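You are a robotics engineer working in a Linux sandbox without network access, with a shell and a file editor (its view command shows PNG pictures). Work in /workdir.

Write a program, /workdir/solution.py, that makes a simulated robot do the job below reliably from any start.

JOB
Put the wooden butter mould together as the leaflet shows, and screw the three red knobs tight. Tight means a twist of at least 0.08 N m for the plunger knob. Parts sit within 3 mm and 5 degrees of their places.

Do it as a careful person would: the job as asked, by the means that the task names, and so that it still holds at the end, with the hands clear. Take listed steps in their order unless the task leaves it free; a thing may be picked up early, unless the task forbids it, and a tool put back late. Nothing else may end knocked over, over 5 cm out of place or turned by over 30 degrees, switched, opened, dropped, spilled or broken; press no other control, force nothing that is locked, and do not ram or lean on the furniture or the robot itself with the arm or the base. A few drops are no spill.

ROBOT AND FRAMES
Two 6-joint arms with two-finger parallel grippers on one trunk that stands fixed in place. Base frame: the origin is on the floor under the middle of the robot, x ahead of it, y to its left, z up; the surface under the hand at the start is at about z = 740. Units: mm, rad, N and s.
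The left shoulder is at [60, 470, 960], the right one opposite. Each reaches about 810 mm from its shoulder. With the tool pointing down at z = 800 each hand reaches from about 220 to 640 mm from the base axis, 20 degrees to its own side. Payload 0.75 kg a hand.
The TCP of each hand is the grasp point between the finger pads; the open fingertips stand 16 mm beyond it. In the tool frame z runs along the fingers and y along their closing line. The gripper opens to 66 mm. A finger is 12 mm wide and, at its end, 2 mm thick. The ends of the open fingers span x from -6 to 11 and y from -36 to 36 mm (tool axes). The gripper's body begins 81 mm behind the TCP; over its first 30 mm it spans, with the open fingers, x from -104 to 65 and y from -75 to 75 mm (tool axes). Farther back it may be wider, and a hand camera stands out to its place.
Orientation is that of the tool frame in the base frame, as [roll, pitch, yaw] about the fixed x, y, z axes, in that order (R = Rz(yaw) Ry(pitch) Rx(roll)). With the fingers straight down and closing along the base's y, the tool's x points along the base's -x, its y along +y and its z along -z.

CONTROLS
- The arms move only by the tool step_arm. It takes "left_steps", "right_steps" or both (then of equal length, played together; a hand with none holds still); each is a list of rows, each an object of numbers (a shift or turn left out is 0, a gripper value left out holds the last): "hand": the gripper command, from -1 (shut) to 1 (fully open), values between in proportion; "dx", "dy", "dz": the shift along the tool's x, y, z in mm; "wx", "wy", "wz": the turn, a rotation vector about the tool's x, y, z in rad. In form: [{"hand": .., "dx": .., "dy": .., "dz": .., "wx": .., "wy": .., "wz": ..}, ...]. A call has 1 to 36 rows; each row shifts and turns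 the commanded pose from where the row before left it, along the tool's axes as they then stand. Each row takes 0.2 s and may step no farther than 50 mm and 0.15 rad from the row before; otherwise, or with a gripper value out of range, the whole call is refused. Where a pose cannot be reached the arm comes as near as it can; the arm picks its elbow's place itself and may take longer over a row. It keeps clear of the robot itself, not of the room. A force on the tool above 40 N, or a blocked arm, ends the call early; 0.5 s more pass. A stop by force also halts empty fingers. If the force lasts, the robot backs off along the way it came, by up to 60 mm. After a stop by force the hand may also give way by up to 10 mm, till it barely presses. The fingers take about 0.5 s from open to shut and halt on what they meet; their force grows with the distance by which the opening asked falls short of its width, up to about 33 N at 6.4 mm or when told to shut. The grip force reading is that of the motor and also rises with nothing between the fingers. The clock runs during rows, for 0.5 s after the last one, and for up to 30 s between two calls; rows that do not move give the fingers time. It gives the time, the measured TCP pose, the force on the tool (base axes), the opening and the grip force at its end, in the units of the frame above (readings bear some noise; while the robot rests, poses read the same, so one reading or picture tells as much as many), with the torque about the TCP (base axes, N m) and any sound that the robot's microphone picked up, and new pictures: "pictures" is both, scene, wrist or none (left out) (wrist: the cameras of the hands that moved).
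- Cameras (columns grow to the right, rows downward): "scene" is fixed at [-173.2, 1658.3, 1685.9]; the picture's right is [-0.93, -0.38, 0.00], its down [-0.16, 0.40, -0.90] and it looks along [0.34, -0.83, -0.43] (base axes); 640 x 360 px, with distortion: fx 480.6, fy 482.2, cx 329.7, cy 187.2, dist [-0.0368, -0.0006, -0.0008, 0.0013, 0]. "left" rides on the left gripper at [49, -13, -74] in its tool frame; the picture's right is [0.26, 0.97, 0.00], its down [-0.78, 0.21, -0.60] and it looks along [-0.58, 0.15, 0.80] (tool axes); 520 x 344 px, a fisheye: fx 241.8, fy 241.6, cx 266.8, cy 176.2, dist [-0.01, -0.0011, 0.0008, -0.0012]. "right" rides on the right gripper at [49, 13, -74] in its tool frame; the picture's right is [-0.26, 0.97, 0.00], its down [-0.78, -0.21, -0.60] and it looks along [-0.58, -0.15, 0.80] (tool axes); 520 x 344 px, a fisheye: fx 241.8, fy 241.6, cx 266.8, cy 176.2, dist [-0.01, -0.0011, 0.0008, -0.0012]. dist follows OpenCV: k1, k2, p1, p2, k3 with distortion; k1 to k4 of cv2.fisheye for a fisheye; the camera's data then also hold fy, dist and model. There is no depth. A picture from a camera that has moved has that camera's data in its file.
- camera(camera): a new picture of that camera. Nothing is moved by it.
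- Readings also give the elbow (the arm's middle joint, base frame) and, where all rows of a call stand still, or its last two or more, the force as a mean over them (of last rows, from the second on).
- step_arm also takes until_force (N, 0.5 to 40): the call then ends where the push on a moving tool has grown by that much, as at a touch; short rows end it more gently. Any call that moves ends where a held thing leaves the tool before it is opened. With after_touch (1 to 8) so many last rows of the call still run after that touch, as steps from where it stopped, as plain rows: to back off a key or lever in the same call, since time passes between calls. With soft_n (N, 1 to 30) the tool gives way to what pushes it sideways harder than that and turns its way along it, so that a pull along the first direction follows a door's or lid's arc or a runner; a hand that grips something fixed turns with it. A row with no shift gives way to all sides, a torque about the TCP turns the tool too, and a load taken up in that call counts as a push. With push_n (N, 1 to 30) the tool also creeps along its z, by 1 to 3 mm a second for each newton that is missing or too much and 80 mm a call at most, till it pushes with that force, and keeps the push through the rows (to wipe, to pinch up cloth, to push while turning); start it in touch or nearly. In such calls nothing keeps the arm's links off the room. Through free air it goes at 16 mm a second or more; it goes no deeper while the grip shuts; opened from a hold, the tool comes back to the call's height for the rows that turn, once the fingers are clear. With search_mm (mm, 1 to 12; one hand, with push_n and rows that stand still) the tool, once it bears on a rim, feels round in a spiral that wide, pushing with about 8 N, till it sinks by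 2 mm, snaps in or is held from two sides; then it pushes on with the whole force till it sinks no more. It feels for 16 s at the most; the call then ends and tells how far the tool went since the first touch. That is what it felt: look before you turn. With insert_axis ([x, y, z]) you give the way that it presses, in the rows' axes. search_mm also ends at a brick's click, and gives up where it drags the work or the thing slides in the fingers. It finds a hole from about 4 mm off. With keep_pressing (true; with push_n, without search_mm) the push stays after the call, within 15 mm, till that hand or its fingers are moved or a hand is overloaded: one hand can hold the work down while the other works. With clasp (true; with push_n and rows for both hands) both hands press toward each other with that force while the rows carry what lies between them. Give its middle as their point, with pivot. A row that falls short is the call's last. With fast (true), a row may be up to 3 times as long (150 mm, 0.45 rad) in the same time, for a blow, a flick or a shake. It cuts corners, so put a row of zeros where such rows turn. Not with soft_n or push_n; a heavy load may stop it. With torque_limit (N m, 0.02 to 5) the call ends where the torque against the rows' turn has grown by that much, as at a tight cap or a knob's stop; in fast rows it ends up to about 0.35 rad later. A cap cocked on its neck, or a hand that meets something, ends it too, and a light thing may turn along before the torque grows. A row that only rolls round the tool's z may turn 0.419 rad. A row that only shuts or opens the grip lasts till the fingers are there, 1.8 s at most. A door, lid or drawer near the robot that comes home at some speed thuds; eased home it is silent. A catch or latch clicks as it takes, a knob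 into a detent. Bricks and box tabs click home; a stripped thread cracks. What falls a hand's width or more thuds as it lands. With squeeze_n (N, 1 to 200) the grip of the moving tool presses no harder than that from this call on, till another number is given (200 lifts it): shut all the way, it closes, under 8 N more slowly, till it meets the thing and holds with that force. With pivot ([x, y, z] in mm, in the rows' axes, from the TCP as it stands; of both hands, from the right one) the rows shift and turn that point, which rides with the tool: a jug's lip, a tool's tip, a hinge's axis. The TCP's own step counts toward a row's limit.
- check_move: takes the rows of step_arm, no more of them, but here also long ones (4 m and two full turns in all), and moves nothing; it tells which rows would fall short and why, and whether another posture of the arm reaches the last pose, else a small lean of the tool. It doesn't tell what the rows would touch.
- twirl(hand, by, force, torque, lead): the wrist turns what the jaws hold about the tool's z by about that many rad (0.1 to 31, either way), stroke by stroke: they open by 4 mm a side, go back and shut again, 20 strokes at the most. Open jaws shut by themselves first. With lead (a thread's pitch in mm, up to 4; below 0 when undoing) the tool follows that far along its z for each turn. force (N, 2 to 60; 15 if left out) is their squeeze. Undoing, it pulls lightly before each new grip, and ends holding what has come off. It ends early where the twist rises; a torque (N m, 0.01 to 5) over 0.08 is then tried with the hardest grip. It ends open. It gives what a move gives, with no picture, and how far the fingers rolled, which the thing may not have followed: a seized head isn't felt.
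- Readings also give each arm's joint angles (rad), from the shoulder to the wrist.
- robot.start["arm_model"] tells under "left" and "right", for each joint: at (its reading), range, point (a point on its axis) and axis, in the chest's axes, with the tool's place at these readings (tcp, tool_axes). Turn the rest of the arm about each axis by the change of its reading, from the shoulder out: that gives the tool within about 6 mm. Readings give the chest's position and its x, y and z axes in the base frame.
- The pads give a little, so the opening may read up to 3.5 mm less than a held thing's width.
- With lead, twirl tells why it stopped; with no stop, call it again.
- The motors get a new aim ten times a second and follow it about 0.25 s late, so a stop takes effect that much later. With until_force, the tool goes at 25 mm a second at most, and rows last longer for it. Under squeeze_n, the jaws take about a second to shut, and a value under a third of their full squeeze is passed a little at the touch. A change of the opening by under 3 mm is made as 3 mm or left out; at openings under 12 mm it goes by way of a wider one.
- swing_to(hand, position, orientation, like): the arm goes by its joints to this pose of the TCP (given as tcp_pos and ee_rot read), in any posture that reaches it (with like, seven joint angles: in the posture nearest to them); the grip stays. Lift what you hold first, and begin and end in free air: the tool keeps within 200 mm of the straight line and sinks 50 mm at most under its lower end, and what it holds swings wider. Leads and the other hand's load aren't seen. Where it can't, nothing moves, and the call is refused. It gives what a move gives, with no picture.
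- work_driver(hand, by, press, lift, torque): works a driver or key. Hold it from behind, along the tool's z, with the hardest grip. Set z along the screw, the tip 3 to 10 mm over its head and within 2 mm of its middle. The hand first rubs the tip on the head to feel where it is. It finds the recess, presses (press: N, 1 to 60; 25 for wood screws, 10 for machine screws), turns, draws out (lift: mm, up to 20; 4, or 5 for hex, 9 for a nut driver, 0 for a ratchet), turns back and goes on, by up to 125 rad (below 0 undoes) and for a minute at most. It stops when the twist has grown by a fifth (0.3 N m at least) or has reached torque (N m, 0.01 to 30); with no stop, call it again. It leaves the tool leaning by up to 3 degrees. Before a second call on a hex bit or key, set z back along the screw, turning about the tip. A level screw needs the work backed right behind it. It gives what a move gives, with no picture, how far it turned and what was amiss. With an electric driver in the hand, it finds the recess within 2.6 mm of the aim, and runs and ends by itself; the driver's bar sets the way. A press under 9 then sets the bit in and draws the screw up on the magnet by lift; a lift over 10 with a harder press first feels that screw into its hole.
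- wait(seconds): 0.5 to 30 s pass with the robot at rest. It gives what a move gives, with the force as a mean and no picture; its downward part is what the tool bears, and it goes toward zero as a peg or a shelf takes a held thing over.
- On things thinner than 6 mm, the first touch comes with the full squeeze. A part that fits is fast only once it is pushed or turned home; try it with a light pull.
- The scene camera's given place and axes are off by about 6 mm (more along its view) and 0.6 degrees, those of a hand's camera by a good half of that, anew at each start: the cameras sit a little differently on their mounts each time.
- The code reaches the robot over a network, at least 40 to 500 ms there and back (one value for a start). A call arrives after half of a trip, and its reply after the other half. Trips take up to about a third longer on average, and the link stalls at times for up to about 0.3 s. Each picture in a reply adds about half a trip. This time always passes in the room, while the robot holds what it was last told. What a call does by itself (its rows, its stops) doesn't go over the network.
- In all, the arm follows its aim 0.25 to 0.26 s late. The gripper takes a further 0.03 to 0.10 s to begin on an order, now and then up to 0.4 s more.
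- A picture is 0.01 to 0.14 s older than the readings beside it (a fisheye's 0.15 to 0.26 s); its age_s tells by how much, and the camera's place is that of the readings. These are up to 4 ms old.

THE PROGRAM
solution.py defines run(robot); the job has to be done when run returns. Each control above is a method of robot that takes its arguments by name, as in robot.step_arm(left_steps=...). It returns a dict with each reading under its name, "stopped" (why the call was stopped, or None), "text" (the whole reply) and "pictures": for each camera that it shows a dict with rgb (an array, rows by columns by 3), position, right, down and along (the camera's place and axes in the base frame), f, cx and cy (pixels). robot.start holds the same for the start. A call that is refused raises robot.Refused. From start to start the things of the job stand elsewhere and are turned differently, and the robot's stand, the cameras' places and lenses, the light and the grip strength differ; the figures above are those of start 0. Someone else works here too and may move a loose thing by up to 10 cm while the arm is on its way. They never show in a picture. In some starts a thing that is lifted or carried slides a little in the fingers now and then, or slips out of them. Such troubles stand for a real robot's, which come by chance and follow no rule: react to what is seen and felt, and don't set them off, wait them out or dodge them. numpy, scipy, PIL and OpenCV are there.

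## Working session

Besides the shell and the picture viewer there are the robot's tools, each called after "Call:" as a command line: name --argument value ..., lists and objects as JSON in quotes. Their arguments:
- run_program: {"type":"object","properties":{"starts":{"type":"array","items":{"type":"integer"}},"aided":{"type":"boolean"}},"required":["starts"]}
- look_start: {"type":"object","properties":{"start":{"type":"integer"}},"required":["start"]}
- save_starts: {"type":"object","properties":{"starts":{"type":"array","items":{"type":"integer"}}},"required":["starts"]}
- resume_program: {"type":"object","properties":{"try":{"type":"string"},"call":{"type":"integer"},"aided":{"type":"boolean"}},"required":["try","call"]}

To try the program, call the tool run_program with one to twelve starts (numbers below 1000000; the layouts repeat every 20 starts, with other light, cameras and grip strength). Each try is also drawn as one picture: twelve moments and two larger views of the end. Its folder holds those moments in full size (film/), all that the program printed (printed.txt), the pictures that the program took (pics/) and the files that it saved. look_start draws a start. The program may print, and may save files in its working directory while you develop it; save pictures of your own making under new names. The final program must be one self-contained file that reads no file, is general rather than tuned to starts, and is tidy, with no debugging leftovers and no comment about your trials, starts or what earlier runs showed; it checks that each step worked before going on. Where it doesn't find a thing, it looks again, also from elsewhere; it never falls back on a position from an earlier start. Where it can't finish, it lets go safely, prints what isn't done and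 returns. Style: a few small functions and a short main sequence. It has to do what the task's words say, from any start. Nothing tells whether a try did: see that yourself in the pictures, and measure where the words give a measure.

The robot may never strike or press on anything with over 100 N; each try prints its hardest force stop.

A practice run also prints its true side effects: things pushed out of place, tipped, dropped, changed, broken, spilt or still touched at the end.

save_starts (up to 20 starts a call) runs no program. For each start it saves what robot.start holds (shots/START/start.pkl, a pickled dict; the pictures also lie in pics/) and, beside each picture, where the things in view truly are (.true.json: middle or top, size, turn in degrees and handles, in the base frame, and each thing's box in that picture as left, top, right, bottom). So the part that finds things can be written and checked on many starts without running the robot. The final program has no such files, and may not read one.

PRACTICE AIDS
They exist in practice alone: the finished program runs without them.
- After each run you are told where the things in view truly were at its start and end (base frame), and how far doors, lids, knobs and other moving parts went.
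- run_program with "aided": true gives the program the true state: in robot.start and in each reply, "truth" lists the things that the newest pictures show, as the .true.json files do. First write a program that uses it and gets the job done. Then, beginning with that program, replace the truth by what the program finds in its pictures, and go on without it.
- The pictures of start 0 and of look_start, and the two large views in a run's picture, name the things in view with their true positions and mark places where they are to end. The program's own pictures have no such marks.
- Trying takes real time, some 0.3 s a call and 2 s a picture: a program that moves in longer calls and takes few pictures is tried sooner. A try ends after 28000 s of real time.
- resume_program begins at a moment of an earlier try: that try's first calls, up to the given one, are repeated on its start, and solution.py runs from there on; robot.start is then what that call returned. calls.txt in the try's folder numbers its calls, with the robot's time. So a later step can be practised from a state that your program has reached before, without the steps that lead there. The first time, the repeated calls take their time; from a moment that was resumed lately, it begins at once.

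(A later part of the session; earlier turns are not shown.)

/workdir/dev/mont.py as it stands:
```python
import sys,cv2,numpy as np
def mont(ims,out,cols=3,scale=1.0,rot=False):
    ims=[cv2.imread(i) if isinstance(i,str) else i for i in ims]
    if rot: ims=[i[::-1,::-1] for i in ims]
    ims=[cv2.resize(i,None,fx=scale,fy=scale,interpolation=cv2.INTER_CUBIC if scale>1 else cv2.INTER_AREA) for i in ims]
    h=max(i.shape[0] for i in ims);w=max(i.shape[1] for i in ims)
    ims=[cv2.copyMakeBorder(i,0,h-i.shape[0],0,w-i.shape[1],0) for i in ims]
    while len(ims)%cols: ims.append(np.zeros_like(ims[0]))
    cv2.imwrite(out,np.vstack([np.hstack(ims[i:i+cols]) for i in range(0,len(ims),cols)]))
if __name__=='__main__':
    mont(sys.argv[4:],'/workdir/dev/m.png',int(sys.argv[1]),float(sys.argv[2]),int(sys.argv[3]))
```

```bash
cd /workdir; cat dev/basic.py dev/kin0.py dev/vis0.py
```

```text
import numpy as np, pickle, time, os
from scipy.spatial.transform import Rotation as Rot
def pose(p,R):
    T=np.eye(4);T[:3,:3]=R;T[:3,3]=p;return T
def rv(v): return Rot.from_rotvec(v).as_matrix()
DOWN=np.diag([-1.,1,-1])
def tool(yaw=0,tilt=0,side=0):
    return rv([0,0,np.radians(yaw)])@rv([0,-np.radians(tilt),0])@rv([np.radians(side),0,0])@DOWN
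def meas(r,h): return pose(r[h+'_tcp_pos'],Rot.from_euler('xyz',r[h+'_ee_rot']).as_matrix())
class B:
    def __init__(s,robot):
        s.r=robot;s.last=robot.start;s.cmd={h:meas(s.last,h) for h in('left','right')};s.log=[('start',None,None,robot.start)]
    def go(s,h,p,R,hand=None,pics=None,step=30,still=0,tag='',**kw):
        A=s.cmd[h];T=pose(p,R);w=Rot.from_matrix(A[:3,:3].T@R).as_rotvec()
        n=int(max(1,np.ceil(np.linalg.norm(T[:3,3]-A[:3,3])/step),np.ceil(np.linalg.norm(w)/.14)))
        rows=[]
        for i in range(n):
            d=(A[:3,:3]@rv(w*i/n)).T@(T[:3,3]-A[:3,3])/n
            row=dict(zip(['dx','dy','dz','wx','wy','wz'],map(float,[*d,*(w/n)])))
            if hand is not None: row['hand']=hand
            rows.append(row)
        rows+=[{'dx':0.}]*still
        while rows:
            k=dict(kw)
            if pics and len(rows)<=36:k['pictures']=pics
            r=s.r.step_arm(**{h+'_steps':rows[:36]},**k);rows=rows[36:]
        s.cmd[h]=T;s.last=r;s.log.append((tag,h,T,r))
        M=meas(r,h)
        print(tag,h,'t',r['time'],'cmd',np.round(p,1),'err',np.round(M[:3,3]-p,1),np.round(np.degrees(Rot.from_matrix(M[:3,:3]@R.T).as_rotvec()),1),'F',r[h+'_ft_force'],'op',r[h+'_opening'],r['stopped'])
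        return r
    def snap(s,c,tag=''):
        r=s.r.camera(camera=c);s.log.append((tag,c,None,r));return r
    def save(s): pickle.dump(s.log,open('log.pkl','wb'))
import numpy as np
from basic import *
L1=np.hypot(300,59.55);A0=np.arctan2(59.55,300);L2=300.;L3=199.85
SH={'left':np.array([60,470,960.]),'right':np.array([60,-470,960.])}
SG={'left':np.array([-1,1,1,-1,1,-1.]),'right':np.ones(6)}
def Rz(a):c,s=np.cos(a),np.sin(a);return np.array([[c,-s,0],[s,c,0],[0,0,1]])
def Ry(a):c,s=np.cos(a),np.sin(a);return np.array([[c,0,s],[0,1,0],[-s,0,c]])
def Q(r,h): return np.delete(r[h+'_joint angles'],2)*SG[h]
def fk(h,q,full=False):
    R0=Rz(q[0]);R1=R0@Ry(q[1]);e=SH[h]+R1@[59.55,0,300];R2=R1@Ry(q[2]);w=e+R2[:,2]*L2
    R3=R2@Rz(q[3]);R4=R3@Ry(q[4]);R5=R4@Rz(q[5]);T=pose(w+R5[:,2]*L3,R5)
    if full:
        ax=np.array([[0,0,1],R0[:,1],R0[:,1],R2[:,2],R3[:,1],R4[:,2]]);pt=np.array([SH[h],SH[h],e,w,w,w])
        return T,np.vstack([np.cross(ax,T[:3,3]-pt).T,ax.T]),ax,pt
    return T
def ik(h,T):
    w=T[:3,3]-T[:3,2]*L3-SH[h];q0=np.arctan2(w[1],w[0]);r=np.hypot(w[0],w[1]);d=np.hypot(r,w[2])
    c=np.clip((d*d-L1*L1-L2*L2)/(2*L1*L2),-1,1);b=np.arccos(c)
    a=np.arctan2(r,w[2])-np.arctan2(L2*np.sin(b),L1+L2*c);q1=a-A0;q2=b+A0
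    M=(Rz(q0)@Ry(q1+q2)).T@T[:3,:3]
    return np.array([q0,q1,q2,np.arctan2(M[1,2],M[0,2]),np.arccos(np.clip(M[2,2],-1,1)),np.arctan2(M[2,1],-M[2,0])])
def split(h,T):
    z=T[:3,2];ax=np.cross([0,0,-1],z);s=np.linalg.norm(ax);lean=ax/max(s,1e-9)*np.arctan2(s,-z[2])
    M=rv(-lean)@T[:3,:3]@DOWN;w=T[:3,3]-z*L3-SH[h];az=np.arctan2(w[1],w[0])
    return np.r_[T[:3,3],lean,az+(np.arctan2(M[1,0],M[0,0])-az+np.pi)%(2*np.pi)-np.pi]
def join(h,v):
    T=pose(v[:3],rv(v[3:6])@Rz(v[6])@DOWN);w=T[:3,3]-T[:3,2]*L3-SH[h];r=np.hypot(w[0],w[1]);m=np.sqrt(600**2-w[2]**2)
    if r>m:T[:2,3]-=w[:2]*(1-m/r)
    return T
class B2(B):
    def go(s,h,p,R,hand=None,pics=None,step=30,still=0,tag='',quiet=False,**kw):
        A=s.cmd[h];a,b=split(h,A),split(h,pose(p,R))
        n=int(max(1,np.ceil(np.linalg.norm(b[:3]-a[:3])/step),np.ceil((np.linalg.norm(b[3:6]-a[3:6])+abs(b[6]-a[6]))/.14)))
        rows=[]
        for i in range(1,n+1):
            T=join(h,a+(b-a)*i/n);D=np.linalg.inv(A)@T;A=T;q=ik(h,T)
            assert abs(q[5])<3.0 and q[4]>.1 and q[4]<2.15 and q[1]<1.8 and abs(q[3])<2,(tag,p,q)
            row=dict(zip(['dx','dy','dz','wx','wy','wz'],map(float,[*D[:3,3],*Rot.from_matrix(D[:3,:3]).as_rotvec()])))
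            if hand is not None: row['hand']=hand
            rows.append(row)
        rows+=[{'dx':0.}]*still
        while rows:
            k=dict(kw)
            if pics and len(rows)<=36:k['pictures']=pics
            r=s.r.step_arm(**{h+'_steps':rows[:36]},**k);rows=rows[36:]
        s.cmd[h]=T;s.last=r;s.log.append((tag,h,T,r));M=meas(r,h)
        odd=[l for l in r['text'].split('\n') if 'reach' in l or 'sound' in l or 'heard' in l]
        if not quiet or odd or r['stopped']:print(len(s.log)-1,tag,h,'cmd',np.round(T[:3,3],1),'err',np.round(M[:3,3]-T[:3,3],1),'q',np.round(q,2),'op',r[h+'_opening'],r['stopped'],odd)
        if r['stopped']: s.cmd[h]=M
        assert 'out of reach' not in r['text']
        return r
    def exact(s,h,p,R,n=2,**kw):
        p=np.array(p,float);c=p.copy();s.go(h,c,R,quiet=True,hand=kw.get('hand'))
        for i in range(n):
            c+=.8*(p-meas(s.last,h)[:3,3]);r=s.go(h,c,R,**(kw if i==n-1 else dict(quiet=True)))
        return r
from kin0 import *
import cv2
from mont import mont
inv=np.linalg.inv
def unit(v): return v/np.maximum(np.linalg.norm(v,axis=-1,keepdims=True),1e-12)
def apply(T,p): return np.asarray(p,float)@T[:3,:3].T+T[:3,3]
def at(x=0,y=0,z=0,yaw=0): return pose([x,y,z],Rz(yaw))
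def twist(v): return pose(v[:3],rv(v[3:]))
def untwist(T): return np.r_[T[:3,3],Rot.from_matrix(T[:3,:3]).as_rotvec()]
def edge(a,b,n1,n2,sharp=1,step=2.513):
    a,b=np.array(a,float),np.array(b,float);n=max(1,int(np.linalg.norm(b-a)/step+.3))
    p=a+np.outer((np.arange(n)+.5)/n,b-a)
    return np.c_[p,np.tile(np.r_[unit(b-a),n1,n2,sharp],(n,1))]
def prism(out,lo,hi,floor=-1):
    out=np.array(out,float);d=unit(np.roll(out,-1,0)-out);N=np.c_[d[:,1],-d[:,0],0*d[:,0]];E=[]
    for i,(a,b) in enumerate(zip(out,np.roll(out,-1,0))):
        E+=[edge([*a,hi],[*b,hi],N[i],[0,0,1]),edge([*a,lo],[*b,lo],N[i],[0,0,floor]),edge([*a,lo],[*a,hi],N[i],N[i-1],N[i]@N[i-1]<.3)]
    return np.vstack(E)
def upright(E):
    return np.c_[(E[:,:12].reshape(-1,3)@np.array([[1,0,0],[0,0,1],[0,-1,0.]])).reshape(-1,12),E[:,12]]
def lathe(prof,sharp=(),n=40):
    prof=np.array(prof,float);d=unit(np.diff(prof,axis=0));N=np.c_[d[:,1],0*d[:,0],-d[:,0]];P=np.c_[prof[:,0],0*prof[:,0],prof[:,1]];E=[]
    for i in range(1,len(N)):
        E.append(np.r_[P[i],0,1,0,N[i-1],N[i],i in sharp][None])
        if abs(N[i,0])>.1:E.append(edge(P[i],P[i+1],Rz(np.pi/n)@N[i],Rz(-np.pi/n)@N[i],0))
    E=np.vstack(E)
    return np.vstack([np.c_[(E[:,:12].reshape(-1,3)@Rz(2*np.pi*k/n)).reshape(-1,12),E[:,12]] for k in range(n)])
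def rect(a,b,x=0,y=0): return [(x-a,y-b),(x+a,y-b),(x+a,y+b),(x-a,y+b)]
def circle(r,x=0,n=24): return [(x+r*np.cos(t),r*np.sin(t)) for t in np.arange(n)*2*np.pi/n]
def box(a,b,lo,hi,x=0,y=0): return [[x-a,y-b,lo],[x+a,y+b,hi]]
def notch(x,w,z,d,c):
    s=np.sign(d);return [(x-s*(w+c),z),(x-s*w,z+s*c),(x-s*w,z+d),(x+s*w,z+d),(x+s*w,z+s*c),(x+s*(w+c),z)]
P0=dict(bh=23,gy=32,gw=7,gl=116,gd=8, sh=56,s1=32,s2=96,sw=7,sd=24,sc=2,st=6,sl=115, dh=49,dx=32,dw=7,dd=24,dl=53, eh=66,et=81,tw=11,
 yh=12,yw=22,yr=9.5,y1=64,y2=96,ya=7,yb=12, pw=24,ph=12,pr=8,p1=70,p2=77,pr2=6,sr=4,p3=89, k0=12,k1=6,k2=18,k3=11,kr=16,rw=7.5,rl=55,rL=117)
def shapes(p):
    g=type('G',(),p);S={}
    S['mould base']=(np.vstack([prism(rect(140,65),0,g.bh)]+[prism(rect(g.gl,g.gw,0,y)[::-1],g.bh-g.gd,g.bh,1) for y in(-g.gy,g.gy)]),
      [box(140,65,0,g.bh-g.gd),box(140,g.gy-g.gw,0,g.bh)]+[box(140,(65-g.gy-g.gw)/2,0,g.bh,0,s*(65+g.gy+g.gw)/2) for s in(1,-1)]+[box((140-g.gl)/2,65,0,g.bh,s*(140+g.gl)/2) for s in(1,-1)])
    xs=[g.s2,g.s1,-g.s1,-g.s2];e=[g.sl+g.sw]+xs+[-g.sl-g.sw]
    S['mould side']=(upright(prism([(-g.sl,0),(g.sl,0),(g.sl,g.sh)]+sum([notch(x,g.sw,g.sh,-g.sd,g.sc) for x in xs],[])+[(-g.sl,g.sh)],-g.st,g.st)),
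      [box(g.sl,g.st,0,g.sh-g.sd)]+[box((a-b)/2-g.sw,g.st,0,g.sh,(a+b)/2) for a,b in zip(e,e[1:])])
    bot=[(-g.dl,0)]+notch(-g.dx,g.dw,0,g.dd,2)+notch(g.dx,g.dw,0,g.dd,2)+[(g.dl,0)];legs=[box(g.dx-g.dw,6,0,30)]+[box((g.dl-g.dx-g.dw)/2,6,0,30,s*(g.dl+g.dx+g.dw)/2) for s in(1,-1)]
    S['mould divider']=(upright(prism(bot+[(g.dl,g.dh),(-g.dl,g.dh)],-g.st,g.st)),legs+[box(g.dl,6,g.dd,g.dh)])
    S['mould end']=(upright(prism(bot+[(g.dl,g.eh),(g.tw,g.eh),(g.tw,g.et-2),(g.tw-2,g.et),(2-g.tw,g.et),(-g.tw,g.et-2),(-g.tw,g.eh),(-g.dl,g.eh)],-g.st,g.st)),legs+[box(g.dl,6,g.dd,g.eh),box(g.tw,6,50,g.et)])
    S['mould yoke']=(np.vstack([prism(rect(115,g.yw),0,g.yh)]+[prism(o[::-1],0,g.yh) for o in [circle(g.yr,x) for x in(-g.y1,0,g.y1)]+[rect(g.ya,g.yb,x) for x in(-g.y2,g.y2)]]),[box(115,g.yw,0,g.yh)])
    S['butter plunger']=(np.vstack([prism(rect(g.pw,g.pw),0,g.ph),lathe([(0,g.ph),(g.pr,g.ph),(g.pr,g.p1),(g.pr2,g.p2),(g.sr,g.p2),(g.sr,g.p3),(0,g.p3)])]),[box(g.pw,g.pw,0,g.ph),box(6,6,0,g.p1),box(7.6,3,0,g.p1),box(3,7.6,0,g.p1)])
    S['plunger knob']=(lathe([(0,0),(g.k0,0),(g.kr,g.k1),(g.kr,g.k2),(g.k3,26),(0,26)],[4]),[box(11,11,g.k1,g.k2)])
    S['short draining rack']=(np.vstack([prism(rect(67,85),0,20)]+[prism(rect(g.rl,g.rw,0,y)[::-1],8,20,1) for y in(-66,-22,22,66)]),[box(67,85,0,20)])
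    S['long draining rack']=(np.vstack([prism(rect(130,40),0,20)]+[prism(rect(g.rL,g.rw,0,y)[::-1],8,20,1) for y in(-21,21)]),[box(130,40,0,20)])
    return {k:(e,np.array(b,float)) for k,(e,b) in S.items()}
class Pic:
    def __init__(s,d):
        s.rgb=np.asarray(d['rgb']);s.f=np.array([d['f'],d['fy']]);s.c=np.array([d['cx'],d['cy']]);s.k=np.array(d['dist'])
        U,_,V=np.linalg.svd(np.array([d['right'],d['down'],d['along']]).T);s.T=pose(d['position'],U@V);s.T0=s.T.copy()
        s.im=cv2.GaussianBlur(s.rgb.astype(np.float32),(0,0),.6)
        b=cv2.GaussianBlur(s.im,(0,0),1.2);dark=((b[...,0]-b[...,2]<8+.16*b[...,0])&(b.max(2)<95)).astype(np.uint8)
        dark=cv2.morphologyEx(dark,cv2.MORPH_OPEN,np.ones((3,3)));n,l,st,_=cv2.connectedComponentsWithStats(dark)
        s.free=cv2.dilate(((st[l,4]>1500)&(dark>0)).astype(np.uint8),np.ones((11,11)))==0;s.free[:4]=s.free[-4:]=False;s.free[:,:4]=s.free[:,-4:]=False
    def project(s,p):
        r=np.maximum(np.hypot(p[...,0],p[...,1]),1e-9);t=np.arctan2(r,p[...,2]);t2=t*t
        return p[...,:2]*(t*(1+t2*(s.k[0]+t2*(s.k[1]+t2*(s.k[2]+t2*s.k[3]))))/r)[...,None]*s.f+s.c
    def inside(s,u):
        u=np.clip(np.round(u).astype(int),0,np.array(s.free.shape[::-1])-1);return s.free[u[...,1],u[...,0]]
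def hidden(eye,P,things):
    out=np.zeros(len(P),bool)
    for (E,Bx),T in things:
        Ti=inv(T);p=apply(Ti,P);d=unit(apply(Ti,eye)-p);d[abs(d)<1e-9]=1e-9
        a=(Bx[None,:,0]+.35-p[:,None])/d[:,None];b=(Bx[None,:,1]-.35-p[:,None])/d[:,None]
        near=np.minimum(a,b).max(2);far=np.maximum(a,b).min(2);out|=((far>near)&(far>1.)).any(1)
    return out
def visible(pic,i,things):
    (E,_),T=things[i];eye=pic.T[:3,3];v=unit(apply(inv(T),eye)-E[:,:3]);f1=(v*E[:,6:9]).sum(1)>0;f2=(v*E[:,9:12]).sum(1)>0
    idx=np.nonzero((f1!=f2)|(f1&(E[:,12]>0)))[0];P=apply(T,E[idx,:3]);c=apply(inv(pic.T),P)
    ok=pic.inside(pic.project(c))&(c[:,2]>5);idx=idx[ok]
    return idx[~hidden(eye,P[ok],things)]
def normals(pic,C,E):
    u=pic.project(apply(C,E[:,:3]));t=unit(pic.project(apply(C,E[:,:3]+.1*E[:,3:6]))-u);return u,np.c_[-t[:,1],t[:,0]]
def peaks(pic,u,n,R):
    o=np.arange(-R-1,R+1.01,.5);t=np.c_[-n[:,1],n[:,0]];prof=0
    for a in(-1.2,0,1.2):
        m=(u[:,None]+o[None,:,None]*n[:,None]+a*t[:,None]).astype(np.float32);prof=prof+cv2.remap(pic.im,m[...,0],m[...,1],cv2.INTER_CUBIC,borderMode=cv2.BORDER_REPLICATE)/3
    g=np.linalg.norm(prof[:,4:]-prof[:,:-4],axis=2);o=o[3:-3];a,b,c=g[:,:-2],g[:,1:-1],g[:,2:]
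    pk=(b>a)&(b>=c);pos=o+.25*(a-c)/np.minimum(a-2*b+c,-1e-6)*pk
    st=b/(np.linalg.norm(prof[:,3:-3],axis=2)+40)
    return pos,pk*st**2/(st**2+.07**2)
def coarse(pic,things,use,R=26):
    U=[];N=[]
    for i in use:
        idx=visible(pic,i,things);u,n=normals(pic,inv(pic.T)@things[i][1],things[i][0][0][idx]);U.append(u);N.append(n)
    U=np.vstack(U);N=np.vstack(N)
    L=np.log(cv2.GaussianBlur(pic.im,(0,0),1)+20);gx=cv2.Sobel(L,-1,1,0)/8;gy=cv2.Sobel(L,-1,0,1)/8
    G=np.array([cv2.GaussianBlur(np.minimum(np.linalg.norm(gx*np.cos(a)+gy*np.sin(a),axis=2),.12)*pic.free,(0,0),1.5) for a in np.arange(8)*np.pi/8])
    b=np.round(np.arctan2(N[:,1],N[:,0])/np.pi*8).astype(int)%8
    d=(U-pic.c)/pic.f;t=np.linalg.norm(d,axis=1);ray=np.c_[unit(d)*np.sin(t)[:,None],np.cos(t)]
    g=np.arange(-R,R+1,2)/242;W=np.array(np.meshgrid(g,g,np.radians([-4,-2,0,2,4]))).reshape(3,-1).T
    k=np.random.RandomState(0).permutation(len(U))[:400]
    u=np.clip(np.round(pic.project(np.einsum('nj,wjk->wnk',ray[k],rv(W)))).astype(int),0,[519,343])
    sc=G[b[k],u[...,1],u[...,0]].mean(1);pic.T=pic.T@pose([0,0,0],rv(W[sc.argmax()]))
def lonely(U,N,d=2.6):
    from scipy.spatial import cKDTree
    pr=cKDTree(U).query_pairs(4.,output_type='ndarray');a,b=pr.T;off=abs(((U[a]-U[b])*N[a]).sum(1))
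    bad=(abs((N[a]*N[b]).sum(1))>.9)&(off<d)&(off>.5);ok=np.ones(len(U),bool);ok[pr[bad].ravel()]=False;return ok
def match(pos,st,r,sig):
    w=st*np.exp(-.5*((pos-r[:,None])/sig)**2);s=w.sum(1)
    return (w*pos).sum(1)/(s+1e-9)-r,s/(s+.3)
def fitcam(pic,things,use,sigs=(4,3,2,1.3,.8)):
    for sig in sigs:
        E=np.vstack([np.c_[apply(things[i][1],e[:,:3]),e[:,3:6]@things[i][1][:3,:3].T] for i in use for e in [things[i][0][0][visible(pic,i,things)]]])
        u,n=normals(pic,inv(pic.T),E);pos,st=peaks(pic,u,n,2*sig+2)
        if sig<1.5: st=st*lonely(u,n)[:,None]
        f=lambda T:((pic.project(apply(inv(T),E[:,:3]))-u)*n).sum(1)
        for it in range(5):
            r=f(pic.T);J=np.array([(f(pic.T@twist(d*1e-5))-r)/1e-5 for d in np.eye(6)]).T
            e,w=match(pos,st,r,sig);w=w/sig**2;Pr=np.diag([1/8**2]*3+[1/.07**2]*3)*4
            pic.T=pic.T@twist(np.linalg.solve(J.T@(J*w[:,None])+Pr,J.T@(w*e)-Pr@untwist(inv(pic.T0)@pic.T)))
    return len(e),(w*sig**2).mean(),np.sqrt((w*e*e).sum()/w.sum())
def draw(pic,things,s=2,use=None):
    im=cv2.resize(pic.rgb[...,::-1],None,fx=s,fy=s,interpolation=cv2.INTER_CUBIC)
    for i in use or range(len(things)):
        u=pic.project(apply(inv(pic.T)@things[i][1],things[i][0][0][visible(pic,i,things),:3]))
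        for x,y in (u+.5)*s-.5: cv2.circle(im,(int(x*8),int(y*8)),6,(255,255,0),-1,cv2.LINE_AA,3)
    return im
def truth_things(tr,S): return [(S[t['name']],at(*t['centre'][:2],t['foot_top_z'][0],np.radians(t['yaw']))) for t in tr if t['name'] in S]
```

```bash
cd /workdir; cat dev/vis1.py dev/f1.py dev/f4.py dev/k1.py dev/col.py dev/mont.py dev/lay.py dev/c2.py; cat solution.py
```

```text
from bund import *
import f1
sec=[(15,-4.5,9,0,2),(-20,-12.5,16,3.5,17.5),(-40,-17,20,5.5,22),(-52,-19.5,30.5,6.5,23),(-58,-19.5,31,6.5,23),(-63,-12,28,6.5,23),(-80,-12,19,6.5,23)]
f1.HULLS=[[(x,y,z) for z,a,b,i,o in sec[k:k+2] for x in(a,b) for y in(i,o)] for k in range(len(sec)-1)]
MOUNT=pickle.load(open('/workdir/dev/mounts.pkl','rb'))
def getpic(r,h,s):
    p=Pic(r['pictures'][h]);p.M=meas(r,h);p.T=p.M@MOUNT[s,h];p.T0=p.T.copy();m=f1.mask(p,inv(MOUNT[s,h]),r[h+'_opening'])
    yy,xx=np.mgrid[:344,:520];m|=np.hypot(xx-p.c[0],yy-p.c[1])>255
    p.free=cv2.dilate(m,np.ones((9,9)))==0;p.free[:4]=p.free[-4:]=False;p.free[:,:4]=p.free[:,-4:]=False;p.r=r;p.h=h
    return p
from vis0 import *
L=pickle.load(open('../runs/008_start7/log.pkl','rb'))
# finger at +y, y measured from its inner face
BL=[(sx*x,y,z) for sx in(1,-1) for x,y,z in[(3,0,16),(3,2,16),(12,0,-20),(12,18,-20),(23,0,-55),(23,24,-55)]]
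HULLS=[BL,[(sx*x,y,z) for sx in(1,-1) for x,y,z in[(23,0,-55),(23,24,-55),(23,0,-62),(23,24,-62),(15,0,-80),(15,30,-80)]]]
exec(open('fing.py').read()) if os.path.exists('fing.py') else 0
def mask(p,C,op):
    m=np.zeros(p.free.shape,np.uint8)
    from scipy.spatial import ConvexHull
    for H in HULLS:
        H=np.array(H,float)
        for s in(1,-1):
            P=(H+[0,op/2,0])*[1,s,1]
            for tri in P[ConvexHull(P).simplices]:
                pts=np.vstack([np.linspace(tri[i-1],tri[i],8) for i in range(3)]);cv2.fillPoly(m,[np.round(p.project(apply(C,pts))).astype(np.int32)],1)
    return m
if __name__=='__main__':
  ims=[]
  for tag,h,T,r in L:
    if tag=='open':
        p=Pic(r['pictures'][h]);C=inv(p.T)@meas(r,h);m=mask(p,C,r[h+'_opening']);im=((p.rgb[...,::-1]/255)**.6*255).astype(np.uint8)
        cv2.drawContours(im,cv2.findContours(m,cv2.RETR_LIST,1)[0],-1,(0,255,0));ims.append(im);print(r[h+'_opening'],inv(C)[:3,3].round(1))
  mont([ims[i] for i in (0,1,4,5,7,9)],'m.png',3,1.25,True)
from bund import *
import f1
F0=dict(z0=14.4,a0=-3.8,b0=8.8,i0=0,o0=1.8,a3=-19,i3=6.5,b1=15.8,o1=16.8)
def mk(p):
    S={};g=type('G',(),p)
    for s in(1,-1):
        L=np.array([[(g.a3,g.i3,-50),(g.a0,g.i0,g.z0)],[(g.a0,g.i0,g.z0),(g.b0,g.i0,g.z0)],[(g.b0,g.o0,g.z0),(g.b1,g.o1,-20)]])*[1,s,1]
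        S[s]=(np.vstack([edge(a,b,[0,0,-1],[0,0,1],1,st) for (a,b),st in zip(L,(1.513,.413,.713))]),np.array([box(.1,.1,-200,-199)]))
    return S
views=[];poses={};nom={};ops=[]
R=[(s,pickle.load(open(f'../shots/{s}/start.pkl','rb'))) for s in range(20)]
for s in(1,7,9):R+=[(s,r) for tag,h,T,r in pickle.load(open(f'../runs/008_start{s}/log.pkl','rb')) if tag=='open' and r[h+'_opening']>10]
S=mk(F0)
for s,r in R:
    for h in('left','right'):
        if h not in r['pictures']:continue
        p=Pic(r['pictures'][h]);p.free[5:-5,30:-30]=True;p.im=np.maximum(p.im,52).astype(np.float32);p.T=inv(meas(r,h))@p.T;it=[(k,None,at(0,k*r[h+'_opening']/2)) for k in(1,-1)];views.append((p,(s,h),it));ops.append(r[h+'_opening'])
        if (s,h) in poses: continue
        nom[s,h]=p.T.copy();th=[(S[k],T) for k,_,T in it]
        E=np.vstack([np.c_[apply(th[i][1],e[:,:3]),e[:,3:6]*(1-2*i)] for i in(0,1) for e in[th[i][0][0][visible(p,i,th)]]]);E=E[E[:,2]>-30]
        u,n=normals(p,inv(p.T),E);g=np.arange(-8,8.1,1);D=np.array(np.meshgrid(g,g,g)).reshape(3,-1).T
        U=p.project(apply(inv(p.T),E[None,:,:3]-D[:,None]));L=cv2.GaussianBlur(np.clip(p.im[...,0],50,120),(0,0),1.5);f=lambda U:cv2.remap(L,*np.moveaxis(U.astype(np.float32),2,0),1)
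        p.T[:3,3]+=D[abs((f(U+2.5*n)-f(U-2.5*n)).mean(1)).argmax()];poses[s,h]=p.T
p=dict(F0);keys=list(p)
for rnd in range(3):
    bundle(views,mk,p,keys,poses,lambda k:[1,1,1,.001,.001,.001],[4,3,3,2,2,1.5,1,1,.7,.7][rnd*3:])
    D=np.array([np.r_[poses[k][:3,3]-nom[k][:3,3],np.degrees(untwist(inv(nom[k])@poses[k])[3:])] for k in poses]);m=np.mean(D,0);print(m,D.std(0),abs(D).max(0))
    for k in poses:poses[k][:3,3]-=m[:3]*[1,0,1]
    for k in p: p[k]-={'a':m[0],'b':m[0],'z':m[2]}.get(k[0],0)
print({k:round(float(v),2) for k,v in p.items()});pickle.dump(poses,open('mounts.pkl','wb'))
for h in('left','right'):
    for nm,X in(('fit',poses),('nom',nom)):
        A=np.array([X[s,h][:3,3] for s in range(20)]);print(h,nm,A.mean(0),A.std(0))
S=mk(p);ims=[]
sec=[(15,-4.5,9,0,2),(-20,-12.5,16,3.5,17.5),(-40,-17,20,5.5,22),(-52,-19.5,30.5,6.5,23),(-58,-19.5,31,6.5,23),(-63,-12,28,6.5,23),(-80,-12,19,6.5,23)]
f1.HULLS=[[(x,y,z) for z,a,b,i,o in sec[k:k+2] for x in(a,b) for y in(i,o)] for k in range(len(sec)-1)]
for i in(0,15,40,44,45,53):
    v=views[i];im=draw(v[0],[(S[k],T) for k,_,T in v[2]]);m=cv2.resize(f1.mask(v[0],inv(v[0].T),ops[i]),None,fx=2,fy=2);cv2.drawContours(im,cv2.findContours(m,cv2.RETR_LIST,1)[0],-1,(0,255,0));ims.append(im)
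mont(ims,'m.png',3,.6,True)
from vis1 import *
from scipy.optimize import least_squares
views,poses,p=pickle.load(open('c2.pkl','rb'))
def grav(h,q):
    T,J,ax,pt=fk(h,q,True);e,w=pt[2],pt[3];ms=[((SH[h]+e)/2,.8,1),((e+w)/2,.75,2),(w+T[:3,2]*90,1.0,4)]
    return np.array([sum(np.cross(c-pt[j],[0,0,-9.81e-3*m])@ax[j] for c,m,k in ms if k>=j) for j in range(6)])
def model(h,q,tau,x):
    return at(*SH[h])@twist(x[12:18]*[1,1,1,.01,.01,.01])@at(*-SH[h])@fk(h,q+.01*(x[:6]+x[18:24]*tau+x[24:30]*np.tanh(tau/.1)+x[30:36]*(q-[0,.6,1.3,0,1.2,0])))@twist(x[6:12]*[1,1,1,.01,.01,.01])
for s in(1,7,9):
  for h in('left','right'):
    V=[v[0] for v in views if v[1][1]==s and v[0].h==h];q=[ik(h,v.M) for v in V];tau=[grav(h,a) for a in q]
    for name,idx in(('off',np.r_[0:5,6:12]),('+comp',np.r_[0:5,6:12,19:23]),('+comp+lash',np.r_[0:5,6:12,19:23,27,28]),('+base',np.r_[0:5,6:17,19:23,27,28]),('+gain',np.r_[0:5,6:17,19:23,27,28,30:36])):
        def res(y):
            x=np.zeros(36);x[idx]=y
            return np.array([untwist(inv(model(h,a,t,x))@v.T@inv(MOUNT[s,h]))*[1,1,1,150,150,150] for v,a,t in zip(V,q,tau)]).ravel()
        r=least_squares(res,np.zeros(len(idx)),loss='cauchy',f_scale=1.);e=r.fun.reshape(-1,6)
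        print(s,h,name,1.48*np.median(abs(e),0),r.x.round(1) if name in('+comp+lash','+gain') else '')
from vis1 import *
views,poses,p=pickle.load(open('c2.pkl','rb'));S=shapes(p);rs=np.random.RandomState(0)
MAT={'mould base':'dark','mould side':'pale','mould divider':'pale','butter plunger':'pale','mould end':'russet','mould yoke':'russet','plunger knob':'red','short draining rack':'rack','long draining rack':'rack'}
def feat(im):
    L=np.log(im+6);return np.stack([L[...,0]-L[...,1],L[...,1]-L[...,2],L[...,1]],-1)
D={};ref={}
for pic,cid,items in views:
    th=[(S[nm],poses[o]) for nm,o,_ in items];F=feat(cv2.GaussianBlur(pic.im,(0,0),1));eye=pic.T[:3,3]
    def samp(P,others):
        c=apply(inv(pic.T),P);u=pic.project(c);ok=pic.inside(u)&(c[:,2]>0)&(np.linalg.norm(c,axis=1)<480);u=np.round(u[ok][~hidden(eye,P[ok],others)]).astype(int);return F[u[:,1],u[:,0]]
    t=samp(rs.uniform([230,-420,740],[720,600,740],(1500,3)),th)
    if len(t)<60: continue
    m=np.median(t,0);ref.setdefault((cid[1],pic.h),[]).append(m);D.setdefault('table',[]).append((cid[1],pic.h,t,m))
    for i,(nm,o,_) in enumerate(items):
        P=np.vstack([rs.uniform(b[0]+2.5,b[1]-2.5,(12,3)) for b in S[nm][1]]);D.setdefault(MAT[nm],[]).append((cid[1],pic.h,samp(apply(th[i][1],P),th[:i]+th[i+1:]),m))
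for k,v in ref.items():print(k,np.mean(v,0),np.std(v,0))
for k,v in D.items():
    A=np.vstack([t-m for s,h,t,m in v]);print(k,len(A),np.percentile(A,[5,25,50,75,95],axis=0).T.round(2).tolist())
    print('     ',[np.median(np.vstack([t-m for s,h,t,m in v if (s,h)==c]),0).round(2).tolist() for c in ref])
im=np.zeros((500,1000,3),np.uint8)
for k,c in zip(['rack','pale','dark','russet','red','table'],[(0,160,0),(0,255,255),(255,80,80),(0,120,255),(255,0,255),(200,200,200)]):
    A=np.vstack([t-m for s,h,t,m in D[k]]);A=A[rs.permutation(len(A))[:4000]]
    x=np.clip(100+A[:,0]*280,0,499).astype(int);im[np.clip(300-A[:,1]*400,0,499).astype(int),x]=c;im[np.clip(150-A[:,2]*160,0,499).astype(int),x+500]=c
cv2.imwrite('m.png',im);pickle.dump({k:np.vstack([t-m for s,h,t,m in v]) for k,v in D.items()},open('col.pkl','wb'))
import sys,cv2,numpy as np
def mont(ims,out,cols=3,scale=1.0,rot=False):
    ims=[cv2.imread(i) if isinstance(i,str) else i for i in ims]
    if rot: ims=[i[::-1,::-1] for i in ims]
    ims=[cv2.resize(i,None,fx=scale,fy=scale,interpolation=cv2.INTER_CUBIC if scale>1 else cv2.INTER_AREA) for i in ims]
    h=max(i.shape[0] for i in ims);w=max(i.shape[1] for i in ims)
    ims=[cv2.copyMakeBorder(i,0,h-i.shape[0],0,w-i.shape[1],0) for i in ims]
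    while len(ims)%cols: ims.append(np.zeros_like(ims[0]))
    cv2.imwrite(out,np.vstack([np.hstack(ims[i:i+cols]) for i in range(0,len(ims),cols)]))
if __name__=='__main__':
    mont(sys.argv[4:],'/workdir/dev/m.png',int(sys.argv[1]),float(sys.argv[2]),int(sys.argv[3]))
import json,pickle,numpy as np,cv2
ims=[]
for s in range(20):
    T={}
    for c in ['scene','left','right']:
        for t in json.load(open(f'shots/{s}/pics/000_{c}.true.json'))['things']:
            T[(t['name'],tuple(t['centre']))]=t
    d=pickle.load(open(f'shots/{s}/start.pkl','rb'))
    print(s,'L',d['left_tcp_pos'],'R',d['right_tcp_pos'],'cam',d['pictures']['scene']['position'], len(T))
    im=np.full((330,480,3),255,np.uint8)
    P=lambda x,y:(int(240-y/3),int(330-x/3))
    for k,t in sorted(T.items()):
        a=np.radians(t['yaw']);R=np.array([[np.cos(a),-np.sin(a)],[np.sin(a),np.cos(a)]])
        pts=[P(*(np.array(t['centre'][:2])+R@(np.array(t['size'][:2])*q/2))) for q in [(1,1),(1,-1),(-1,-1),(-1,1)]]
        col={'mould base':(0,60,120),'mould side':(0,180,180),'mould divider':(0,200,0),'mould end':(0,0,150),'butter plunger':(200,100,0),'mould yoke':(150,0,150),'plunger knob':(0,0,255)}.get(t['name'],(100,100,100))
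        cv2.polylines(im,[np.array(pts)],True,col,1)
        cv2.line(im,P(*t['centre'][:2]),P(*(np.array(t['centre'][:2])+R[:,0]*t['size'][0]/2)),col,1)
    for sy in (470,-470):
        cv2.circle(im,P(60,sy),3,(0,0,0),-1); cv2.circle(im,P(60,sy),200,(200,200,200),1)
    cv2.putText(im,str(s),(5,20),0,0.7,(0,0,0))
    cv2.rectangle(im,(0,0),(479,329),(0,0,0))
    ims.append(im)
    names={}
    for k,t in sorted(T.items()): names.setdefault(t['name'],[]).append(t)
    print('   ',{n:(len(v),v[0]['size'],v[0]['foot_top_z']) for n,v in names.items()} if s<3 else {n[-6:]:(len(v),*map(int,v[0]['size']),int(v[0]['foot_top_z'][0])) for n,v in names.items()})
cv2.imwrite('dev/lay.png',np.vstack([np.hstack(ims[i*4:i*4+4]) for i in range(5)]))
ims=[cv2.imread(f'shots/{s}/pics/000_scene.png') for s in range(12)]
cv2.imwrite('dev/scenes.png',np.vstack([np.hstack(ims[i*3:i*3+3]) for i in range(4)]))
from vis1 import *
import sys
S=shapes(P0);views=[];poses={}
for s in(1,7,9):
    L=pickle.load(open(f'../runs/008_start{s}/log.pkl','rb'));tr=[t for t in L[0][3]['truth'] if t['name'] in S and t['centre'][0]!=652]
    th=truth_things(tr,S);items=[(t['name'],('o',s,i),np.eye(4)) for i,t in enumerate(tr)]
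    for i,t in enumerate(th):poses['o',s,i]=t[1]
    for k,(tag,h,T,r) in enumerate(L):
        if tag!='cal':continue
        p=getpic(r,h,s);use=[i for i in range(len(th)) if np.linalg.norm(th[i][1][:3,3]-p.T[:3,3])<520 and len(visible(p,i,th))>5]
        if sum(len(visible(p,i,th)) for i in use)<500: continue
        coarse(p,th,use,32);q=fitcam(p,th,use);print(round(q[1],2),end=' ')
        if q[1]>.33: views.append((p,('c',s,k),items));poses['c',s,k]=p.T
p=dict(P0);keys=[k for k in p if k not in('sl','dl')]
bundle(views,shapes,p,keys,poses,lambda k:[.3,.3,.01,1e-4,1e-4,.005] if k[0]=='o' else [10,10,10,.1,.1,.1],[2,2,1.5,1.2,1,1,.8,.7,.6,.6,.6],pp=1)
pickle.dump((views,poses,p),open('c2.pkl','wb'))
import sys; sys.path.insert(0,'/workdir/dev')
from kin0 import *
def run(robot):
    b=B2(robot);h='right'
    try:
        b.go('left',[380,520,1020],tool(0,0))
        p=np.array([360,-20,860.]);R=tool(57,0);t=np.array([-.83,.55,0]);r_=np.array([.55,.83,0])
        b.go(h,p+[0,0,40],R,tag='a',hand=-1);b.go(h,p,R,tag='a')
        for i in range(8): p=p+t*.01;b.go(h,p,R,tag='tiny')
        for i in range(12): p=p+t*.3;b.go(h,p,R,tag='t.3')
        for i in range(12): p=p-t*1;b.go(h,p,R,tag='t-1')
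        for i in range(12): p=p+t*1;b.go(h,p,R,tag='t1x5',step=.21)
        for i in range(12): p=p-t*1;b.go(h,p,R,tag='t-1still',still=3)
        for i in range(16): p=p+r_*.5;b.go(h,p,R,tag='r.5')
        for i in range(16): p=p-r_*.5;b.go(h,p,R,tag='r-.5')
        for i in range(16): p=p-[0,0,2];b.go(h,p,R,tag='z-2')
        p=np.array([310,40,790.]);b.go(h,p,R,tag='a')
        for i in range(16): p=p-[0,0,4];b.go(h,p,R,tag='press')
        b.go(h,p+[0,-200,230],R,tag='a',hand=0)
        b.go(h,[400,-10,950],tool(90,45),tag='a')
        b.go('left',[400,150,950],tool(-90,45),tag='a',hand=0)
        for y in(120,100,80,70,60,50,40,30,20):b.go('left',[400,y,950],tool(-90,45),tag='near')
    finally: b.save(); print(' '*3000)
```

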